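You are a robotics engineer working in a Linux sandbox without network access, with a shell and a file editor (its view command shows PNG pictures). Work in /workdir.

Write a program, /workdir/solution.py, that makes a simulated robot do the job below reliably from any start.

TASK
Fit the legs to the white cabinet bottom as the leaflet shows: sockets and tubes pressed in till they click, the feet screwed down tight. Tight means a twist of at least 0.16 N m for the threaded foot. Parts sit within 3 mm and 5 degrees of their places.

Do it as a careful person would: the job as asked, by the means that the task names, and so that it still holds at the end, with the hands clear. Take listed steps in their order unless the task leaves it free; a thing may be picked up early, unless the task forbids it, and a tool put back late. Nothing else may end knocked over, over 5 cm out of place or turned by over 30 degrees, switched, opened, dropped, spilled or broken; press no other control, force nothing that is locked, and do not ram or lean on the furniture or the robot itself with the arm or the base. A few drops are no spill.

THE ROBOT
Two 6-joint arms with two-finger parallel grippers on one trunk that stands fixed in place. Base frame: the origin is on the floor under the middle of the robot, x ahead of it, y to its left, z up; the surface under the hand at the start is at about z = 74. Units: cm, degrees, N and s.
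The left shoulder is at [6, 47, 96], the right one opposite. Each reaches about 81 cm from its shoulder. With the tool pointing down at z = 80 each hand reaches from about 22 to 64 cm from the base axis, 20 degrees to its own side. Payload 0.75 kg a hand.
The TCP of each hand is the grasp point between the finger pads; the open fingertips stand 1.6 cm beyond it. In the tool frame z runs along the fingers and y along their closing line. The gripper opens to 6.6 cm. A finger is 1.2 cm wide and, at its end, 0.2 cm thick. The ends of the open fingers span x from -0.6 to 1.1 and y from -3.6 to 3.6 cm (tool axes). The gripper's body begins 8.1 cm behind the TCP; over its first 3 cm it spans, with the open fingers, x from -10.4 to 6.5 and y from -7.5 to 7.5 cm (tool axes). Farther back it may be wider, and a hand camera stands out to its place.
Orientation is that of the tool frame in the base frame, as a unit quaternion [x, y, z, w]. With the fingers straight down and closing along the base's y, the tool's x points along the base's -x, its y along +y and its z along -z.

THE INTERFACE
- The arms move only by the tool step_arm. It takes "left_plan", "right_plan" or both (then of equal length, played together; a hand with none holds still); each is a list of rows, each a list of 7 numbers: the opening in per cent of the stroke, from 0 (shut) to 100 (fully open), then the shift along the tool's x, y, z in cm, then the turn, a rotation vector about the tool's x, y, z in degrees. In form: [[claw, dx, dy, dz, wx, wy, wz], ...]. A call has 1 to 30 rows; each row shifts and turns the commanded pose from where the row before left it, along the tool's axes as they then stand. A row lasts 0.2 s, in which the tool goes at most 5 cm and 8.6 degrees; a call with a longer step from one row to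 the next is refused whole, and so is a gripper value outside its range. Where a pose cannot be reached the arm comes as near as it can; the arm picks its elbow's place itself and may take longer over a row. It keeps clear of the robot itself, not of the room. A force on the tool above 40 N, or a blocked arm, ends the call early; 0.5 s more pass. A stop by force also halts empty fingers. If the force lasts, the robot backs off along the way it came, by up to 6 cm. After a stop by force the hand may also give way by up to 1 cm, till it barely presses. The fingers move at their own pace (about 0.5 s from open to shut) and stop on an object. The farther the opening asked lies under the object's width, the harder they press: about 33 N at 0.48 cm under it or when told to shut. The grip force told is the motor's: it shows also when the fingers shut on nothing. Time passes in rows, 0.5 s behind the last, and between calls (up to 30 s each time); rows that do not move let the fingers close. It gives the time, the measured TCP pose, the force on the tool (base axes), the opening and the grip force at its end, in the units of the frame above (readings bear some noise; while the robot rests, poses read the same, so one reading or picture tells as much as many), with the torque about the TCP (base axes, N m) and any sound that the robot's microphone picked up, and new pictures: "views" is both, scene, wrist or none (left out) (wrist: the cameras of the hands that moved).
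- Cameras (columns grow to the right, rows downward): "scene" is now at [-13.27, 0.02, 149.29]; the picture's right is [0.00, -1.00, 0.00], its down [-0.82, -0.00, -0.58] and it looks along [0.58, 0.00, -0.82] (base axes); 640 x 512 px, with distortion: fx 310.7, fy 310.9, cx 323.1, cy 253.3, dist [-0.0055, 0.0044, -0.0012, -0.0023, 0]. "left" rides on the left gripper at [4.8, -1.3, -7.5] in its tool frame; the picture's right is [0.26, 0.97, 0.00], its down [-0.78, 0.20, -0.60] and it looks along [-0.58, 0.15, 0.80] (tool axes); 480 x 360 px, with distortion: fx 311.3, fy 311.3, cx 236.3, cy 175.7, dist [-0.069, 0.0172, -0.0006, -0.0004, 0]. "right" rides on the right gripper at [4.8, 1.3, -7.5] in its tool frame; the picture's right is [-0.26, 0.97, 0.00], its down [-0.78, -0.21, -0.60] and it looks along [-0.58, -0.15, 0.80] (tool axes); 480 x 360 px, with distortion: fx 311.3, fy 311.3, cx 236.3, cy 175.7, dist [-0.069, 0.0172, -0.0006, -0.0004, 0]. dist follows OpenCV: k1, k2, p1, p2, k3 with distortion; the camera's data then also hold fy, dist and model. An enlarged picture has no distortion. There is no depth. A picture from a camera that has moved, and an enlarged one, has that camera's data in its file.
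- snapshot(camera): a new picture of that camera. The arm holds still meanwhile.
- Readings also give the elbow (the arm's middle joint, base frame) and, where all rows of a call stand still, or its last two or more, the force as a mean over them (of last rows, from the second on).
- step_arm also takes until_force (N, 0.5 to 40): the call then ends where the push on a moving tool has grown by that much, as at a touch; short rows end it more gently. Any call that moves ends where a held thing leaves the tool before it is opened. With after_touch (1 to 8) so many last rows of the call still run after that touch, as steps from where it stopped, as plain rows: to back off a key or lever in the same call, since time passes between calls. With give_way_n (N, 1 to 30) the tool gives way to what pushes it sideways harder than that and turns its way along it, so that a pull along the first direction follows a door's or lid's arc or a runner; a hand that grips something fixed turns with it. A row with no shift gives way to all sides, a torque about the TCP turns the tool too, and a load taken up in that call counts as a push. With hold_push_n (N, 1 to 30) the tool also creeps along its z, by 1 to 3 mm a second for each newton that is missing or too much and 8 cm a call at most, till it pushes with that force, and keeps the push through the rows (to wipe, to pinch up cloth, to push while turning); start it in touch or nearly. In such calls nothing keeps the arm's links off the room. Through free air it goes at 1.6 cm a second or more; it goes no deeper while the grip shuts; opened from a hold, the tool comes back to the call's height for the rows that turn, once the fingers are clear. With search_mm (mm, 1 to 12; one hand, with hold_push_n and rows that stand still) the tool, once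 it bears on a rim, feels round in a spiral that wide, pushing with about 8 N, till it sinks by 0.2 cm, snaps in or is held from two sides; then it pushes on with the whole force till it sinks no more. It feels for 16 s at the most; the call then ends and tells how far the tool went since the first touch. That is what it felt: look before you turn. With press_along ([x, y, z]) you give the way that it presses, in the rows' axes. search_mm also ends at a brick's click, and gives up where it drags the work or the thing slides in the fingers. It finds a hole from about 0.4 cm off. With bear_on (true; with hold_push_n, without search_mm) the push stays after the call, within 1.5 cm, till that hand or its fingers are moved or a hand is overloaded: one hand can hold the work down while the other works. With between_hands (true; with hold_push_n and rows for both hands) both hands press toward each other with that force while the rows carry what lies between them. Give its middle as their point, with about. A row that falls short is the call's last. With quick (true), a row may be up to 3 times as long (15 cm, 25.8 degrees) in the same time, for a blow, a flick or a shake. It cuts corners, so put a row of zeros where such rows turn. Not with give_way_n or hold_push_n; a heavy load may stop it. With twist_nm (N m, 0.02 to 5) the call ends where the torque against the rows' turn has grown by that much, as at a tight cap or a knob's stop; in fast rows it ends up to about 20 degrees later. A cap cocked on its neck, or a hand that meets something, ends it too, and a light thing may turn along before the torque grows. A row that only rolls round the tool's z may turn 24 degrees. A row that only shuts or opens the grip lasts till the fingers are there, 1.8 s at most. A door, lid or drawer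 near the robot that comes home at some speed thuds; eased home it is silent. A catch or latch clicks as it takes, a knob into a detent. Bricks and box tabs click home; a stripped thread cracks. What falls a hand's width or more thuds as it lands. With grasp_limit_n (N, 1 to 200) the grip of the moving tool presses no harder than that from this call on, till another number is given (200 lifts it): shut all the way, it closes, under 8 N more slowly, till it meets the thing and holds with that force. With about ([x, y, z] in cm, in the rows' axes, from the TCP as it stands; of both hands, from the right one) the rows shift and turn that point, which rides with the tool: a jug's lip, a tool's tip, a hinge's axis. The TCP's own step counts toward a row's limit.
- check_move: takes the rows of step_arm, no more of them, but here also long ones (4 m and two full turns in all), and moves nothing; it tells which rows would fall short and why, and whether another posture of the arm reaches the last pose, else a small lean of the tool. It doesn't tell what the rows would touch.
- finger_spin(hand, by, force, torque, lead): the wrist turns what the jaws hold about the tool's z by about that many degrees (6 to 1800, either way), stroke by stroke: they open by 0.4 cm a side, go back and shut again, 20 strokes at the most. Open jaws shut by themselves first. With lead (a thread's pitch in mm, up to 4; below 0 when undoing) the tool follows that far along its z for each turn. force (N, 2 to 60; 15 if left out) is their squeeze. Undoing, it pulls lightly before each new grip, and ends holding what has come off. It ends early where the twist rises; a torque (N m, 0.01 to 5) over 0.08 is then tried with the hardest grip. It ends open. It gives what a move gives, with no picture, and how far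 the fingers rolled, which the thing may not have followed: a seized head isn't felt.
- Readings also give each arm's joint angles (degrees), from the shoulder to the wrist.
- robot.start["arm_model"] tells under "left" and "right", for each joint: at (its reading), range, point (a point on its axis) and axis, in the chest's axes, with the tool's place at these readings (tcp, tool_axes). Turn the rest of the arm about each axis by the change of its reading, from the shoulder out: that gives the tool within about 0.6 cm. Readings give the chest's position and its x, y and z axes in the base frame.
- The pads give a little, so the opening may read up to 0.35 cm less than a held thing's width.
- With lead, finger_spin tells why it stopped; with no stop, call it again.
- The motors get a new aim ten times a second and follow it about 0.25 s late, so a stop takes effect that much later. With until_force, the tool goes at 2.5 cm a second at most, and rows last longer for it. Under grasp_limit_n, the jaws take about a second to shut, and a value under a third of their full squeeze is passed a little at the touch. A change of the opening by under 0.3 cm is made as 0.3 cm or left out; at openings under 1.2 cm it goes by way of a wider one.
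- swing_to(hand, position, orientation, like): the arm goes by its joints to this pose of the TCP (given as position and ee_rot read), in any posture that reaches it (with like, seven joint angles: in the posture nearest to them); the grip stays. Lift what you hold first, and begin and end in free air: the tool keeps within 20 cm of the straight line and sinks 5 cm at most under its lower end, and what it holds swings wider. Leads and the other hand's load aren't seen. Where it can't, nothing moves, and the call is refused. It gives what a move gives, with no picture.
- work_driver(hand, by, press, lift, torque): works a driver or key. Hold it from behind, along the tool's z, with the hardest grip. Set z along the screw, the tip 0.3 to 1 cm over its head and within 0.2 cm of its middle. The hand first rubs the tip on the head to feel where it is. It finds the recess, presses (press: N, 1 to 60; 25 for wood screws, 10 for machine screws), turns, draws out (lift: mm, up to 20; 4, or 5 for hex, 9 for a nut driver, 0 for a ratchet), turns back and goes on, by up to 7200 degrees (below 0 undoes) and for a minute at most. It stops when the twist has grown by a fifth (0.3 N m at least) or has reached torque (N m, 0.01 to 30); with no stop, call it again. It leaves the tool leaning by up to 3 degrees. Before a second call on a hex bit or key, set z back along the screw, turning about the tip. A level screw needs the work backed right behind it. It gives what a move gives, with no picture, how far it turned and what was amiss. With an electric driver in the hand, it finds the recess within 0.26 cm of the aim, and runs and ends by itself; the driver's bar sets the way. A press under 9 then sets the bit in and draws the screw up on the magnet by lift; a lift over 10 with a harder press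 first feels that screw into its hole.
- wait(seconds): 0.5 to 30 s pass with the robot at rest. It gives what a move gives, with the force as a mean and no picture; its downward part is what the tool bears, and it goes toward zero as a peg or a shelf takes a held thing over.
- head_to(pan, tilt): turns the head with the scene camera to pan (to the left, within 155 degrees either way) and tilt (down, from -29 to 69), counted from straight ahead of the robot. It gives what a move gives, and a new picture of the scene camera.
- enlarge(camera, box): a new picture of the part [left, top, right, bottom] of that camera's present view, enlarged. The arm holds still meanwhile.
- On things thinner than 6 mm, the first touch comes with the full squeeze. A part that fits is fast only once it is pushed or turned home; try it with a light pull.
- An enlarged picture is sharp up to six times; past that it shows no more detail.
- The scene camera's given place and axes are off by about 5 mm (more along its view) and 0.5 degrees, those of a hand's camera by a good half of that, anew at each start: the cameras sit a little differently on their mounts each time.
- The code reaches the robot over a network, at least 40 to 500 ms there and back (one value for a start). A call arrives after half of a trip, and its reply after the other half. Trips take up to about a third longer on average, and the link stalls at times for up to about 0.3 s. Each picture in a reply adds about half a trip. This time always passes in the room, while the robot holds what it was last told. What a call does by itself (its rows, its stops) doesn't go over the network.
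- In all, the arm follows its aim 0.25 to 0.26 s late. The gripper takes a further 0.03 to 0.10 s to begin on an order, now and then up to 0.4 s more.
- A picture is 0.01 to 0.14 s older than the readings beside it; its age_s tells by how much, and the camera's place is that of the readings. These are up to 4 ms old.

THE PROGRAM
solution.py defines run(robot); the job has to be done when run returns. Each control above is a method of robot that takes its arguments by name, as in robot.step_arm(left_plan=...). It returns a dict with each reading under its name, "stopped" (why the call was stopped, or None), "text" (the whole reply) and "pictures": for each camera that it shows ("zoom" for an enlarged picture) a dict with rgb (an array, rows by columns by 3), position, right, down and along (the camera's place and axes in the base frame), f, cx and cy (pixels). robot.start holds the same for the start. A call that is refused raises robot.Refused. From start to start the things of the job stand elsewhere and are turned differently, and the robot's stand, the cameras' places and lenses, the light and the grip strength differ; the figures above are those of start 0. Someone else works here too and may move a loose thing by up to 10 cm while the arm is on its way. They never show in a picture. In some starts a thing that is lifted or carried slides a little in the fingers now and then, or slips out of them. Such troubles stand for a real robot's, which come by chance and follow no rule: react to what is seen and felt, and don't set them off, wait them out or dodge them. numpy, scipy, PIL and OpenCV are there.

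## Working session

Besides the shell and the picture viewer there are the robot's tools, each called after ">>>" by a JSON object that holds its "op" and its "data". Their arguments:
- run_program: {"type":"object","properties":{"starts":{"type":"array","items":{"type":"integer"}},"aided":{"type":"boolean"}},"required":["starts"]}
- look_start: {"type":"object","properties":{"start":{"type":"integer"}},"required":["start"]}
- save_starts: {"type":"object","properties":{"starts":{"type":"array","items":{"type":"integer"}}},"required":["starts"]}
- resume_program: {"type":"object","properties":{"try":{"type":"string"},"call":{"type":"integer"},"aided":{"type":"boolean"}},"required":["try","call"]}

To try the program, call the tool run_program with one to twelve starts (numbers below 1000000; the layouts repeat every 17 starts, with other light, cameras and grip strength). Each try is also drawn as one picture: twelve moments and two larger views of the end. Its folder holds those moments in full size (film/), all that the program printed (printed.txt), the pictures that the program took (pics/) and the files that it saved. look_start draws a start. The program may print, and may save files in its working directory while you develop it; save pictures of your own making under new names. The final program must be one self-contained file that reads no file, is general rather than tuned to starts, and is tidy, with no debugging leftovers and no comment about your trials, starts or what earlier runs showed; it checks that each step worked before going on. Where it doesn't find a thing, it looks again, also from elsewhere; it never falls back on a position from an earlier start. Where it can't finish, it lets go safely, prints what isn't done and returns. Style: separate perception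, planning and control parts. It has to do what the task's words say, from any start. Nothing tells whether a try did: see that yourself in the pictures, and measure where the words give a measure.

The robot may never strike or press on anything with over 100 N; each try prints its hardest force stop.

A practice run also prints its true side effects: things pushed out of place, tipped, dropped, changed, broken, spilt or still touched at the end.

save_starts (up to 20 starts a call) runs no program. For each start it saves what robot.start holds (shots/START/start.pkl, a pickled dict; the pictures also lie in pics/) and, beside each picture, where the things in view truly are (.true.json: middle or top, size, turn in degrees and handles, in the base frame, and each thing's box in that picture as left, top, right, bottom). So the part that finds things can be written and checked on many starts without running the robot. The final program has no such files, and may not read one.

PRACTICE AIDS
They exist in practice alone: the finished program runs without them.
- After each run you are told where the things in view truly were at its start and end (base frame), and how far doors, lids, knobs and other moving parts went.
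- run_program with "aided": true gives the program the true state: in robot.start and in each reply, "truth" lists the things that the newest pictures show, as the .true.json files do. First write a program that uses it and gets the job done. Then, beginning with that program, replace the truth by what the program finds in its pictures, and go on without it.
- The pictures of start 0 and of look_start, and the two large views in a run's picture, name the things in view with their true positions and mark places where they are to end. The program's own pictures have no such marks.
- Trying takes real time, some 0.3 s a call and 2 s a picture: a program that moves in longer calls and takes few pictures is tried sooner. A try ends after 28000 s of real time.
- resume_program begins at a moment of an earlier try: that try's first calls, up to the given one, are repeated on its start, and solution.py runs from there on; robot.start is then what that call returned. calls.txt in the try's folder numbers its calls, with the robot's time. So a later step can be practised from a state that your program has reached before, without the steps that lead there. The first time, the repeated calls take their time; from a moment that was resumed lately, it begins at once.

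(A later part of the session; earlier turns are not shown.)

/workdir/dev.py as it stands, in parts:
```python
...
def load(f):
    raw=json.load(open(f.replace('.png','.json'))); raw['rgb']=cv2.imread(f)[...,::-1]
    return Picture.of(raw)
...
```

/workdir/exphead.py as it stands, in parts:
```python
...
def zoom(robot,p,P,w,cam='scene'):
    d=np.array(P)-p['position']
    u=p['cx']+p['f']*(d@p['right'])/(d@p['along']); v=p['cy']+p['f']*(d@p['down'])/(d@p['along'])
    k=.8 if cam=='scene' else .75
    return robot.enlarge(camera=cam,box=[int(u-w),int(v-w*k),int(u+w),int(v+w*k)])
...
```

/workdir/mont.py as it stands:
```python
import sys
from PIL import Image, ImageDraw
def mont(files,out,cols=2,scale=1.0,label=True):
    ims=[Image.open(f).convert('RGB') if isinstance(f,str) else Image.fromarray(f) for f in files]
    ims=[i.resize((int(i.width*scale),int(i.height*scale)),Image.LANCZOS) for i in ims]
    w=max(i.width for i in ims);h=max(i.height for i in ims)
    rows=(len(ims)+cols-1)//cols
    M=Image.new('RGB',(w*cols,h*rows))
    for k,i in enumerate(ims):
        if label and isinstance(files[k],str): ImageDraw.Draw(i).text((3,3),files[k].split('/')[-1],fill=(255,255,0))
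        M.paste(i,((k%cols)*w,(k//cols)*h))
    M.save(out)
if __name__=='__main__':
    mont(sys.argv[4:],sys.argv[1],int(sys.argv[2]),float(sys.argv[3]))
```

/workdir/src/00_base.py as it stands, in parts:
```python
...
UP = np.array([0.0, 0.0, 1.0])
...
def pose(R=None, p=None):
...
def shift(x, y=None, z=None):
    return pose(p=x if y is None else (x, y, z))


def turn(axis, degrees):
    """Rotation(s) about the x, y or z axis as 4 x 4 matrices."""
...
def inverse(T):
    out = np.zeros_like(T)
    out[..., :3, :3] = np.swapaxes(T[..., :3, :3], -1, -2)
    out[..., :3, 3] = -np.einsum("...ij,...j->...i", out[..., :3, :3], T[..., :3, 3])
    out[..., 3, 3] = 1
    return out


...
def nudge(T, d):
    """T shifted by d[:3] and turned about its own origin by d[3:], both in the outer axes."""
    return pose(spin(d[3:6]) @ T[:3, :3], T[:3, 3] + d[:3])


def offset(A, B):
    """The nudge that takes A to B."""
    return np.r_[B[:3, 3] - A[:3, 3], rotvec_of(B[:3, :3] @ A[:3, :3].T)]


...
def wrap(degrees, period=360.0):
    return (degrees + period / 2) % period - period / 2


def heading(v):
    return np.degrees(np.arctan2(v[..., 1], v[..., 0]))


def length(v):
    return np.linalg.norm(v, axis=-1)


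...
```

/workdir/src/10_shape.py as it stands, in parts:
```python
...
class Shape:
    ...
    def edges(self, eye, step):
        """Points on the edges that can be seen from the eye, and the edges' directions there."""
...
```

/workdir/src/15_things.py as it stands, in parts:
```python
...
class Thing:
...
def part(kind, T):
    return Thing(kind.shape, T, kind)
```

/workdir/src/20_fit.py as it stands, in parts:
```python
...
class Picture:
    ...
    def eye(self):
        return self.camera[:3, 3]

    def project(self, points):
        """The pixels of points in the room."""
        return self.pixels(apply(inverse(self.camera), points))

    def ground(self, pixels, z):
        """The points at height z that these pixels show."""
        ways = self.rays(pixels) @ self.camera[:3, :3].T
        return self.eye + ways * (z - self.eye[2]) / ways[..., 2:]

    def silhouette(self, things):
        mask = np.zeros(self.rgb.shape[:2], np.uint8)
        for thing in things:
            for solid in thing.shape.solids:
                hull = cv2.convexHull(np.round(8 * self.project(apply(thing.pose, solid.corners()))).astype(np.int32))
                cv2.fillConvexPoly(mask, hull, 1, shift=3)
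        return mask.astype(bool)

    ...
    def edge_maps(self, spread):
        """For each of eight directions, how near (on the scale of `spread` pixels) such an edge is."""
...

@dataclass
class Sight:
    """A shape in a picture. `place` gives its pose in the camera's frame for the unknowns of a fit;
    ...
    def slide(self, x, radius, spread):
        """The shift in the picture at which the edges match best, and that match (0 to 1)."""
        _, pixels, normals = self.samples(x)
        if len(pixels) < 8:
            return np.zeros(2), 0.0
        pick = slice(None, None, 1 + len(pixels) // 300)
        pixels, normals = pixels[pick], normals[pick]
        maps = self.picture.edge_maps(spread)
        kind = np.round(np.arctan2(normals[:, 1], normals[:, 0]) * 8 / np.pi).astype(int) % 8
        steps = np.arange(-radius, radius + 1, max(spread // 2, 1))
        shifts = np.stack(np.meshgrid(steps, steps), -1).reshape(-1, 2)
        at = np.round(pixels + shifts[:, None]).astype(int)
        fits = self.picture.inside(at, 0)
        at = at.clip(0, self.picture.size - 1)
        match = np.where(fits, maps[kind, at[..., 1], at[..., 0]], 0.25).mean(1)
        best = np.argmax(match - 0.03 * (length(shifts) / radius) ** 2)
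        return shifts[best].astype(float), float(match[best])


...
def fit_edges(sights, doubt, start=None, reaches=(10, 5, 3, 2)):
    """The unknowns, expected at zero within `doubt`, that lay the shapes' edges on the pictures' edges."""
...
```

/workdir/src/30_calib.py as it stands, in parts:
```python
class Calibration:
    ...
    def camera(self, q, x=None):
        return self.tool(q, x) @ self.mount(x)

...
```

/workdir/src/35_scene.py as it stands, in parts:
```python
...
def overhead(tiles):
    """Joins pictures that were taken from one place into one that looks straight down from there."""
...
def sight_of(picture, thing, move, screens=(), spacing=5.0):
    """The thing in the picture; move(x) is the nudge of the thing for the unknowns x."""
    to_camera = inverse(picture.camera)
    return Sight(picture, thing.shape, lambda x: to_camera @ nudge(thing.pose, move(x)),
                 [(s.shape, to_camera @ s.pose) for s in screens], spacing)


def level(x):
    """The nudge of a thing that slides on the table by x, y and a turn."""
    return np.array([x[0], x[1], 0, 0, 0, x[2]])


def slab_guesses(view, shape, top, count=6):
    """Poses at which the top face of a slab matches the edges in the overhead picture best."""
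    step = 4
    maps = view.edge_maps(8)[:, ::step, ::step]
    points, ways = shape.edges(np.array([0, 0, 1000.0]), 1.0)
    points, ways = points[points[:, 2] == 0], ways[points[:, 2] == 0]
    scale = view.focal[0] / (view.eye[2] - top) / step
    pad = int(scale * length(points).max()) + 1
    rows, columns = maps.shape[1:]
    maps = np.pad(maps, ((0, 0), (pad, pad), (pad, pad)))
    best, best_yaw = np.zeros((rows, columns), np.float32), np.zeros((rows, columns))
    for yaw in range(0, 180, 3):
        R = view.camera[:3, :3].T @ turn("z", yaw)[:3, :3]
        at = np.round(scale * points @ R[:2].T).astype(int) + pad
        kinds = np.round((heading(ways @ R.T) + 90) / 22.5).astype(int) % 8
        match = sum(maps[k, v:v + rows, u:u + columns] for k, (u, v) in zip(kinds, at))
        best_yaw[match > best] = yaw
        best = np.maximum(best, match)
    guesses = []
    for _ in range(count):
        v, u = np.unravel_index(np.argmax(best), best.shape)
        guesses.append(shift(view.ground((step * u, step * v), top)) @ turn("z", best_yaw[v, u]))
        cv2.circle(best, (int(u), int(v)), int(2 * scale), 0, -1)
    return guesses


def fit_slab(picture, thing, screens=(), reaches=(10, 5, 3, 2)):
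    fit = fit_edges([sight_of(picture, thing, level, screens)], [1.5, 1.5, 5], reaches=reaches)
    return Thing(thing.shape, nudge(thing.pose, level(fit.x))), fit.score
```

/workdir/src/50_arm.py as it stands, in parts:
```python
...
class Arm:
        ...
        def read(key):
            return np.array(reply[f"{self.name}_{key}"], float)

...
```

```bash
cd /workdir && cat >> dev.py <<'EOF'
def all_truth(d):
    n=int(d.split('start')[1]); out={}
    for f in glob.glob(f'/workdir/shots/{n%17}/pics/*.true.json'):
        for t in json.load(open(f))['things']: out[t['name'],tuple(t['centre'])]=t
    for t in pickle.load(open(d+'/log.pkl','rb'))[0][2].get('truth',[]): out[t['name'],tuple(t['centre'])]=t
    return list(out.values())
def mosaic(d): return overhead([load(f) for f in sorted(glob.glob(d+'/pics/*zoom.png'))[:3]])
RUNS=[glob.glob(f'/workdir/runs/01[67]_start{n}')[0] for n in range(17,34)]
EOF
cat > t.py <<'EOF'
from dev import *
for d in RUNS:
    t0=time.time(); V=mosaic(d); t1=time.time(); tr=all_truth(d); print(d[-2:],len(tr),end=' ')
    for sh,top,name in ((PANEL,75.8,'drilled'),(BOARD,76.7,'board')):
        R=sorted((fit_slab(V,Thing(sh,T)) for T in slab_guesses(V,sh,top)),key=lambda a:-a[1])
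        print(' '.join(f"{s:.2f}:{min(length(t.pose[:2,3]-k['centre'][:2]) for k in tr if name in k['name']):.1f}" for t,s in R),end=' | ')
    print(round(t1-t0,1),round(time.time()-t1,1))
    if d.endswith('18'): cv2.imwrite('v/a.png',V.rgb[...,::-1])
EOF
python3 t.py
```

```text
17 19 0.56:0.8 0.37:5.0 0.35:28.1 0.33:5.6 0.30:18.3 0.26:17.7 | 0.59:0.9 0.58:0.8 0.52:4.9 0.45:3.1 0.42:5.3 0.42:4.5 | 0.4 0.9
18 16 0.59:1.0 0.31:5.0 0.31:5.6 0.29:28.5 0.29:29.0 0.26:18.0 | 0.65:0.7 0.55:1.4 0.52:1.3 0.42:3.9 0.39:27.4 0.36:3.5 | 0.4 0.9
19 16 0.52:1.1 0.46:28.9 0.44:34.8 0.36:27.4 0.29:6.1 0.25:4.3 | 0.68:0.8 0.57:1.7 0.50:2.5 0.43:1.4 0.42:1.7 0.41:26.2 | 0.4 0.9
20 19 0.46:1.2 0.39:32.8 0.34:27.6 0.29:3.8 0.22:6.8 0.20:16.5 | 0.54:1.5 0.47:1.7 0.46:3.6 0.42:1.6 0.38:0.8 0.36:21.6 | 0.3 0.9
21 21 0.87:0.6 0.47:5.3 0.44:5.2 0.30:28.2 0.29:28.3 0.25:30.2 | 0.77:0.8 0.76:0.4 0.48:4.8 0.47:6.9 0.39:4.2 0.37:4.8 | 0.3 0.9
22 18 0.75:1.6 0.42:33.8 0.38:6.6 0.37:3.9 0.35:26.6 0.29:16.6 | 0.66:1.7 0.59:1.5 0.54:3.2 0.52:3.6 0.42:4.4 0.35:6.2 | 0.3 0.9
23 15 0.82:0.2 0.41:5.1 0.37:32.5 0.37:24.9 0.33:17.9 0.28:13.9 | 0.72:0.3 0.68:0.3 0.54:2.6 0.52:4.5 0.49:2.2 0.43:4.2 | 0.3 0.8
24 16 0.48:0.5 0.47:28.0 0.44:35.1 0.34:5.1 0.30:17.5 0.25:5.4 | 0.58:4.0 0.55:0.7 0.51:1.2 0.47:3.9 0.47:1.8 0.38:1.6 | 0.3 0.8
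25 15 0.81:0.6 0.43:5.4 0.41:5.0 0.38:28.4 0.37:28.2 0.32:17.8 | 0.66:0.7 0.62:0.5 0.56:2.1 0.47:1.5 0.38:28.9 0.38:27.0 | 0.3 0.8
26 15 0.51:0.8 0.40:28.3 0.39:32.7 0.35:32.7 0.32:5.7 0.27:4.8 | 0.52:5.2 0.52:0.8 0.48:0.9 0.44:2.4 0.37:4.6 0.32:5.1 | 0.3 0.8
27 19 0.90:0.7 0.49:5.9 0.47:4.5 0.35:27.3 0.35:17.3 0.34:33.2 | 0.76:0.9 0.69:0.5 0.58:2.3 0.53:1.4 0.50:1.9 0.49:4.7 | 0.3 0.8
28 15 0.52:0.9 0.40:34.1 0.35:28.6 0.31:28.1 0.31:5.8 0.29:4.7 | 0.64:0.3 0.54:1.2 0.43:3.1 0.42:1.5 0.39:3.8 0.37:28.6 | 0.3 0.9
29 15 0.65:1.2 0.40:31.9 0.40:29.2 0.40:6.3 0.35:4.0 0.25:15.5 | 0.69:1.2 0.53:2.3 0.50:4.9 0.50:5.6 0.49:1.6 0.36:2.7 | 0.4 0.9
30 16 0.78:0.5 0.40:5.2 0.33:17.9 0.33:15.0 0.32:18.0 0.26:27.6 | 0.65:0.5 0.62:0.5 0.48:27.9 0.47:31.0 0.39:27.4 0.36:20.1 | 0.3 0.9
31 15 0.45:1.1 0.41:27.7 0.33:4.8 0.31:17.3 0.28:28.4 0.25:5.8 | 0.64:0.7 0.50:1.7 0.46:5.1 0.44:2.7 0.41:27.5 0.39:1.3 | 0.3 0.8
32 15 0.78:0.8 0.49:4.5 0.44:27.4 0.37:6.0 0.32:17.1 0.20:29.9 | 0.74:0.6 0.58:2.1 0.58:1.0 0.47:9.4 0.42:4.6 0.28:23.3 | 0.3 0.8
33 16 0.65:0.4 0.42:18.4 0.35:5.5 0.33:4.9 0.32:13.2 0.29:15.5 | 0.63:0.3 0.58:0.3 0.52:2.4 0.46:1.7 0.37:27.4 0.33:4.3 | 0.3 0.9[ WARN:0@2.782] global loadsave.cpp:1063 imwrite_ Unsupported depth image for selected encoder is fallbacked to CV_8U.
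```

View /workdir/v/a.png

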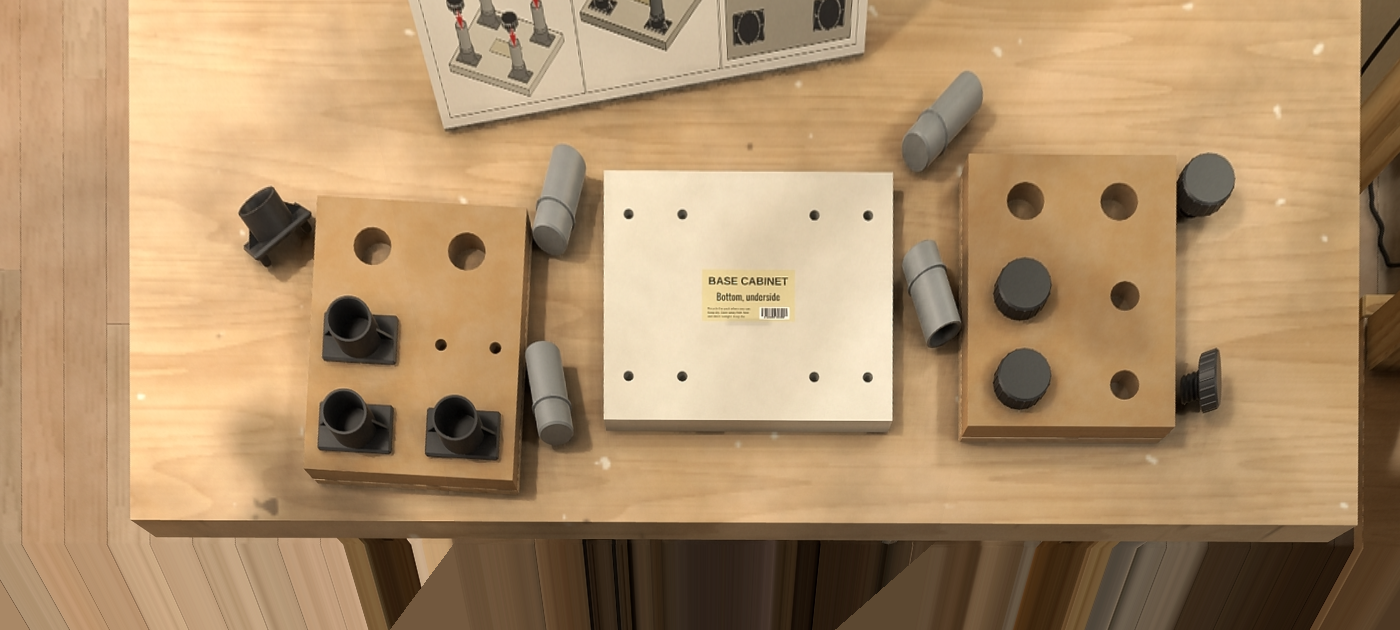

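```bash
cd /workdir && cat > t.py <<'EOF'
from dev import *
for d in RUNS:
    V=mosaic(d); tr=all_truth(d)
    def col(P,r):
        u,v=V.project(np.array(P,float)).astype(int); return np.median(V.rgb[max(v-r,0):v+r,max(u-r,0):u+r].reshape(-1,3),0)
    P=[t for t in tr if 'drilled' in t['name']][0]['centre']; w=col(P,90)
    ch=lambda c:(lambda c:(c[0]-c[2])/(c[0]+c[2]))(c/w)
    tab=np.median(V.rgb[50:450,200:1200].reshape(-1,3),0)
    s=f"{d[-2:]} white {w} table {ch(col(np.array(P)+(-17,0,0),25)):.2f} board "+' '.join(f"{ch(col(t['centre'],70)):.2f}" for t in tr if 'board' in t['name'])
    for k in ('socket','tube','foot'):
        c=np.array([col(t['centre'],8) for t in tr if t['name'].endswith(k)])
        s+=f" | {k} v {(c/w).mean(1).min():.2f}-{(c/w).mean(1).max():.2f} c {min(map(ch,c)):.2f}..{max(map(ch,c)):.2f}"
    print(s)
EOF
python3 t.py
```

```text
17 white [225.07 207.67 191.05] table 0.16 board 0.23 0.21 | socket v 0.03-0.12 c -0.04..0.02 | tube v 0.39-0.65 c -0.04..0.03 | foot v 0.36-0.56 c -0.02..-0.01
18 white [232.94 214.72 184.69] table 0.15 board 0.21 0.22 | socket v 0.12-0.20 c 0.12..0.16 | tube v 0.54-0.74 c -0.05..-0.03 | foot v 0.18-0.36 c -0.05..0.00
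19 white [196.71 191.19 178.89] table 0.15 board 0.24 0.22 | socket v 0.08-0.17 c -0.03..0.12 | tube v 0.41-0.71 c -0.06..0.02 | foot v 0.07-0.27 c -0.04..0.20
20 white [216.1  209.02 189.62] table 0.17 board 0.22 0.21 | socket v 0.11-0.17 c 0.02..0.09 | tube v 0.26-0.61 c -0.05..0.21 | foot v 0.13-0.20 c -0.02..0.11
21 white [192.15 188.8  176.91] table 0.15 board 0.21 0.20 0.21 | socket v 0.14-0.27 c -0.07..-0.02 | tube v 0.64-0.78 c -0.07..-0.06 | foot v 0.29-0.47 c -0.04..-0.04
22 white [236.41 226.12 214.42] table 0.16 board 0.23 0.22 | socket v 0.16-0.24 c -0.04..0.03 | tube v 0.49-0.77 c -0.04..0.20 | foot v 0.29-0.44 c -0.03..0.16
23 white [234.17 213.01 191.27] table 0.17 board 0.21 0.21 | socket v 0.13-0.19 c -0.00..0.12 | tube v 0.39-0.64 c -0.06..0.03 | foot v 0.26-0.46 c -0.02..-0.02
24 white [164.88 171.73 168.  ] table 0.14 board 0.22 0.20 | socket v 0.13-0.21 c -0.08..0.05 | tube v 0.40-0.71 c -0.07..-0.02 | foot v 0.13-0.48 c -0.03..0.02
25 white [211.88 207.11 195.51] table 0.17 board 0.22 0.21 | socket v 0.16-0.20 c -0.00..0.10 | tube v 0.44-0.75 c -0.06..-0.00 | foot v 0.19-0.49 c -0.05..0.01
26 white [169.57 156.32 141.63] table 0.15 board 0.21 0.22 | socket v 0.10-0.22 c -0.02..-0.01 | tube v 0.47-0.86 c -0.07..0.01 | foot v 0.27-0.30 c -0.04..-0.02
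27 white [207.28 206.62 201.67] table 0.15 board 0.23 0.23 0.21 | socket v 0.15-0.17 c -0.01..0.08 | tube v 0.64-0.72 c -0.05..-0.04 | foot v 0.16-0.41 c -0.04..-0.01
28 white [247.88 240.11 224.47] table 0.16 board 0.21 0.21 | socket v 0.09-0.18 c -0.02..0.09 | tube v 0.39-0.52 c -0.04..0.03 | foot v 0.17-0.26 c -0.02..0.06
29 white [184.38 177.14 162.75] table 0.14 board 0.21 0.21 | socket v 0.10-0.20 c -0.05..0.07 | tube v 0.43-0.79 c -0.07..-0.01 | foot v 0.15-0.45 c -0.04..0.09
30 white [202.38 193.28 178.62] table 0.16 board 0.25 0.22 | socket v 0.06-0.22 c -0.03..0.01 | tube v 0.38-0.69 c -0.05..0.04 | foot v 0.27-0.35 c -0.04..-0.02
31 white [213.31 216.94 215.88] table 0.13 board 0.20 0.19 | socket v 0.13-0.21 c -0.07..0.12 | tube v 0.46-0.73 c -0.06..-0.02 | foot v 0.07-0.28 c -0.05..0.14
32 white [178.39 177.03 168.49] table 0.15 board 0.22 0.21 | socket v 0.15-0.31 c -0.04..0.08 | tube v 0.52-0.72 c -0.05..-0.00 | foot v 0.22-0.50 c -0.06..-0.03
33 white [212.31 212.41 208.53] table 0.14 board 0.23 0.21 | socket v 0.11-0.20 c -0.07..0.14 | tube v 0.38-0.66 c -0.05..0.03 | foot v 0.10-0.41 c -0.04..-0.03
```

```bash
cd /workdir && python3 - <<'EOF'
s=open('src/35_scene.py').read()
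s=s[:s.index('def slab_guesses')]+'''def ramp(x, low, high):
    return np.clip((x - low) / (high - low), 0, 1).astype(np.float32)


class Overview:
    """The overhead picture, and how much each pixel looks like the panel, a board or a part."""

    def __init__(self, tiles):
        self.picture = picture = overhead(tiles)
        smooth = cv2.GaussianBlur(picture.rgb, (0, 0), 1.5) + 1
        (left, top), (right, bottom) = picture.project([(62, 50, TABLE), (32, -50, TABLE)]).astype(int)
        wood = smooth / np.median(smooth[top:bottom:3, left:right:3].reshape(-1, 3), axis=0)
        self.brightness = wood.mean(-1)
        warmth = (wood[..., 0] - wood[..., 2]) / (wood[..., 0] + wood[..., 2])
        self.grey = ramp(warmth - 0.3 * np.maximum(0.5 - self.brightness, 0), -0.05, -0.11)
        self.white = self.grey * ramp(self.brightness, 0.7, 1.0)
        self.brown = ramp(warmth, 0.0, 0.05)

    def slab_guesses(self, shape, top, colour, count=5):
        """Poses at which the top face of a slab matches the picture's edges and colours best."""
        view, step = self.picture, 4
        maps = np.concatenate([view.edge_maps(8), colour[None]])[:, ::step, ::step]
        points, ways = shape.edges(1000 * UP, 1.0)
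        points, ways = points[points[:, 2] == 0], ways[points[:, 2] == 0]
        grid = np.linspace(-0.9, 0.9, 6)
        inner = np.array([(u, v, 0) for u in grid for v in grid]) * points.max(0)
        scale = view.focal[0] / (view.eye[2] - top) / step
        pad = int(scale * length(points).max()) + 1
        rows, columns = maps.shape[1:]
        maps = np.pad(maps, ((0, 0), (pad, pad), (pad, pad)))
        best, best_yaw = np.zeros((rows, columns), np.float32), np.zeros((rows, columns))
        for yaw in range(0, 180, 3):
            R = view.camera[:3, :3].T @ turn("z", yaw)[:3, :3]
            at = np.round(scale * np.vstack([points, inner]) @ R[:2].T).astype(int) + pad
            kinds = np.r_[direction_index(ways @ R.T, 90), [8] * len(inner)]
            match = sum(maps[k, v:v + rows, u:u + columns] for k, (u, v) in zip(kinds, at))
            best_yaw[match > best] = yaw
            best = np.maximum(best, match)
        guesses = []
        for _ in range(count):
            v, u = np.unravel_index(np.argmax(best), best.shape)
            guesses.append(Thing(shape, shift(view.ground((step * u, step * v), top)) @ turn("z", best_yaw[v, u])))
            cv2.circle(best, (int(u), int(v)), int(3 * scale), 0, -1)
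        return guesses

    def slabs(self, shape, top, colour, count):
        """The best matches of a slab that do not overlap."""
        ranked = []
        for guess in self.slab_guesses(shape, top, colour, 3 * count):
            thing, score = fit_slab(self.picture, guess)
            ranked.append((score + colour[self.picture.silhouette([thing])].mean(), thing))
        found = []
        for score, thing in sorted(ranked, key=lambda pair: -pair[0]):
            if score > 0.9 and all(length(thing.middle - other.middle) > 19 for other in found):
                found.append(thing)
                found[-1].score=score
        return found[:count]

    def panel(self):
        return next(iter(self.slabs(PANEL, TABLE + PANEL_THICKNESS, self.white, 1)), None)

    def boards(self):
        return self.slabs(BOARD, TABLE + BOARD_THICKNESS, self.brown, 2)


def fit_slab(picture, thing, screens=(), reaches=(10, 5, 3, 2)):
    fit = fit_edges([sight_of(picture, thing, level, screens)], [1.5, 1.5, 5], reaches=reaches)
    return Thing(thing.shape, nudge(thing.pose, level(fit.x))), fit.score


def camera_error(picture, slabs):
    """The nudge of the camera under which slabs of known size, lying level, fit the picture best."""
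    def place(k):
        return lambda x: inverse(nudge(picture.camera, x)) @ nudge(slabs[k].pose, level(x[6 + 3 * k:]))

    sights = [Sight(picture, thing.shape, place(k)) for k, thing in enumerate(slabs)]
    return fit_edges(sights, [0.1, 0.1, 1.0, 0.6, 0.6, 0.05] + [3, 3, 3] * len(slabs), reaches=(10, 8, 5, 3, 2)).x[:6]
'''
open('src/35_scene.py','w').write(s)
s=open('src/20_fit.py').read()
s=s.replace("kind = np.round(np.arctan2(normals[:, 1], normals[:, 0]) * 8 / np.pi).astype(int) % 8","kind = direction_index(normals)")
s=s.replace('''@dataclass
class Sight:''','''def direction_index(vectors, turned=0):
    """Which of a picture's eight edge maps belongs to these normals."""
    return np.round((heading(vectors) + turned) / 22.5).astype(int) % 8


@dataclass
class Sight:''')
open('src/20_fit.py','w').write(s)
EOF
cat >> dev.py <<'EOF'
def tiles_of(d): return [load(f) for f in sorted(glob.glob(d+'/pics/*zoom.png'))[:3]]
def first_look(d):
    tiles=tiles_of(d)
    for it in range(2):
        O=Overview(tiles); P=O.panel(); B=O.boards(); e=camera_error(O.picture,[P]+B)
        for t in tiles: t.camera=nudge(t.camera,e)
    O=Overview(tiles); return O,O.panel(),O.boards(),tiles
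EOF
cat > t.py <<'EOF'
from dev import *
ims=[]
for d in RUNS:
    t0=time.time(); tr=all_truth(d); print(d[-2:],end=' ')
    tiles=tiles_of(d); c0=tiles[0].camera
    for it in range(2):
        O=Overview(tiles); P=O.panel(); B=O.boards(); e=camera_error(O.picture,[P]+B); print([round(float(t.score),2) for t in [P]+B],end=' ')
        for t in tiles: t.camera=nudge(t.camera,e)
    O=Overview(tiles); P=O.panel(); B=O.boards()
    for t in [P]+B:
        k=min((k for k in tr if k['size'][0]>10),key=lambda k:length(t.pose[:2,3]-k['centre'][:2]))
        print(f"{t.score:.2f}",np.r_[t.pose[:2,3]-k['centre'][:2],wrap(heading(t.pose[:3,0])-k['yaw'],180)].round(1),end=' ')
    print(offset(c0,tiles[0].camera)[2:5],round(time.time()-t0,1))
    ims.append((255*np.dstack([O.grey,O.white,O.brown*.5])).astype(np.uint8))
mont(ims[:12],'v/a.png',3,.45)
EOF
python3 t.py
```

```text
17 [1.47, 1.18, 1.06] [1.85, 1.42, 1.23] 1.85 [0.4 0.1 0.3] 1.42 [0.6 0.  0.3] 1.24 [0.3 0.1 0.3] [ 0.64 -0.12 -0.41] 3.8
18 [1.53, 1.17, 0.96] [1.82, 1.29, 1.18] 1.81 [ 0.1 -0.1 -0. ] 1.28 [ 0.1 -0.1 -0.1] 1.18 [ 0.1 -0.1 -0.1] [-0.18 -0.34  0.37] 3.7
19 [1.46, 1.16, 1.11] [1.81, 1.43, 1.2] 1.81 [-0.   0.   0.1] 1.43 [ 0. -0.  0.] 1.20 [-0.  0.  0.] [-0.52  0.63  0.3 ] 3.8
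20 [1.42, 0.95, 0.91] [1.84, 1.18, 1.07] 1.84 [0.2 0.4 0.2] 1.17 [0.3 0.5 0.8] 1.06 [-0.1  0.5  0.5] [-0.76 -0.16  0.3 ] 3.8
21 [1.81, 1.29, 1.17] [1.83, 1.32, 1.18] 1.84 [-0.2 -0.1 -0.1] 1.31 [-0.4 -0.2 -0.4] 1.17 [-0.1  0.  -0.8] [-0.27 -0.09 -0.28] 3.8
22 [1.7, 1.21, 1.05] [1.8, 1.28, 1.2] 1.80 [-0.3 -1.  -0.7] 1.27 [-0.7 -1.1 -0.5] 1.21 [ 0.1 -1.  -0.7] [-0.08  0.23 -0.28] 3.8
23 [1.78, 1.23, 1.21] [1.83, 1.24, 1.23] 1.83 [-0.1  0.4  0.1] 1.24 [-0.3  0.4  0.2] 1.23 [-0.   0.4  0.2] [0.03 0.13 0.1 ] 3.7
24 [1.43, 0.99] [1.83, 1.22, 1.11] 1.83 [-0.4  0.2  0.1] 1.21 [-0.4  0.2  0. ] 1.11 [-0.5  0.2  0.1] [-0.65  0.26  0.26] 3.7
25 [1.75, 1.28, 1.06] [1.8, 1.3, 1.17] 1.80 [0.5 0.1 0.1] 1.29 [0.6 0.  0.1] 1.15 [ 0.4  0.1 -0.1] [0.69 0.23 0.27] 3.7
26 [1.44, 0.95] [1.82, 1.11, 1.02] 1.82 [0.5 0.4 0.1] 1.11 [0.6 0.4 0.1] 1.03 [0.5 0.4 0.1] [ 0.76  0.05 -0.27] 3.7
27 [1.86, 1.52, 1.18] [1.86, 1.54, 1.21] 1.86 [0.4 0.6 0.1] 1.54 [ 0.5  0.5 -0. ] 1.21 [0.3 0.5 0.7] [0.49 0.17 0.31] 3.6
28 [1.49, 0.98, 0.91] [1.8, 1.23, 0.99] 1.80 [-0.2 -0.2  0.3] 1.23 [-0.1 -0.2  0.3] 0.99 [-0.4 -0.2 -0.2] [-0.44  0.22  0.21] 3.7
29 [1.58, 1.2, 0.98] [1.79, 1.31, 1.31] 1.79 [0.5 0.  0.5] 1.32 [0.7 0.  0.2] 1.31 [0.4 0.1 0.2] [ 0.21 -0.84 -0.11] 3.7
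30 [1.74, 1.16, 1.08] [1.79, 1.22, 1.13] 1.80 [-0.1  0.   0.2] 1.22 [-0.1  0.   0.4] 1.12 [-0.1  0.1  0.2] [ 0.11 -0.01 -0.16] 3.7
31 [1.41, 1.03, 0.96] [1.81, 1.3, 1.06] 1.81 [-0.1 -0.1  0.2] 1.28 [-0.  -0.1  0.2] 1.04 [-0.2 -0.1  0.2] [-0.21  0.29  0.46] 3.8
32 [1.73, 1.2, 1.07] [1.81, 1.22, 1.1] 1.80 [-0.2 -0.7 -0.4] 1.23 [ 0.  -0.7 -0.4] 1.09 [-0.4 -0.7 -0.4] [-0.41  0.03 -0.08] 3.7
33 [1.62, 1.13, 0.99] [1.82, 1.25, 1.06] 1.82 [-0.2  0.2  0.5] 1.25 [-0.2  0.2 -0.3] 1.06 [-0.2  0.2 -0.3] [-0.39  0.09  0.1 ] 3.7
```

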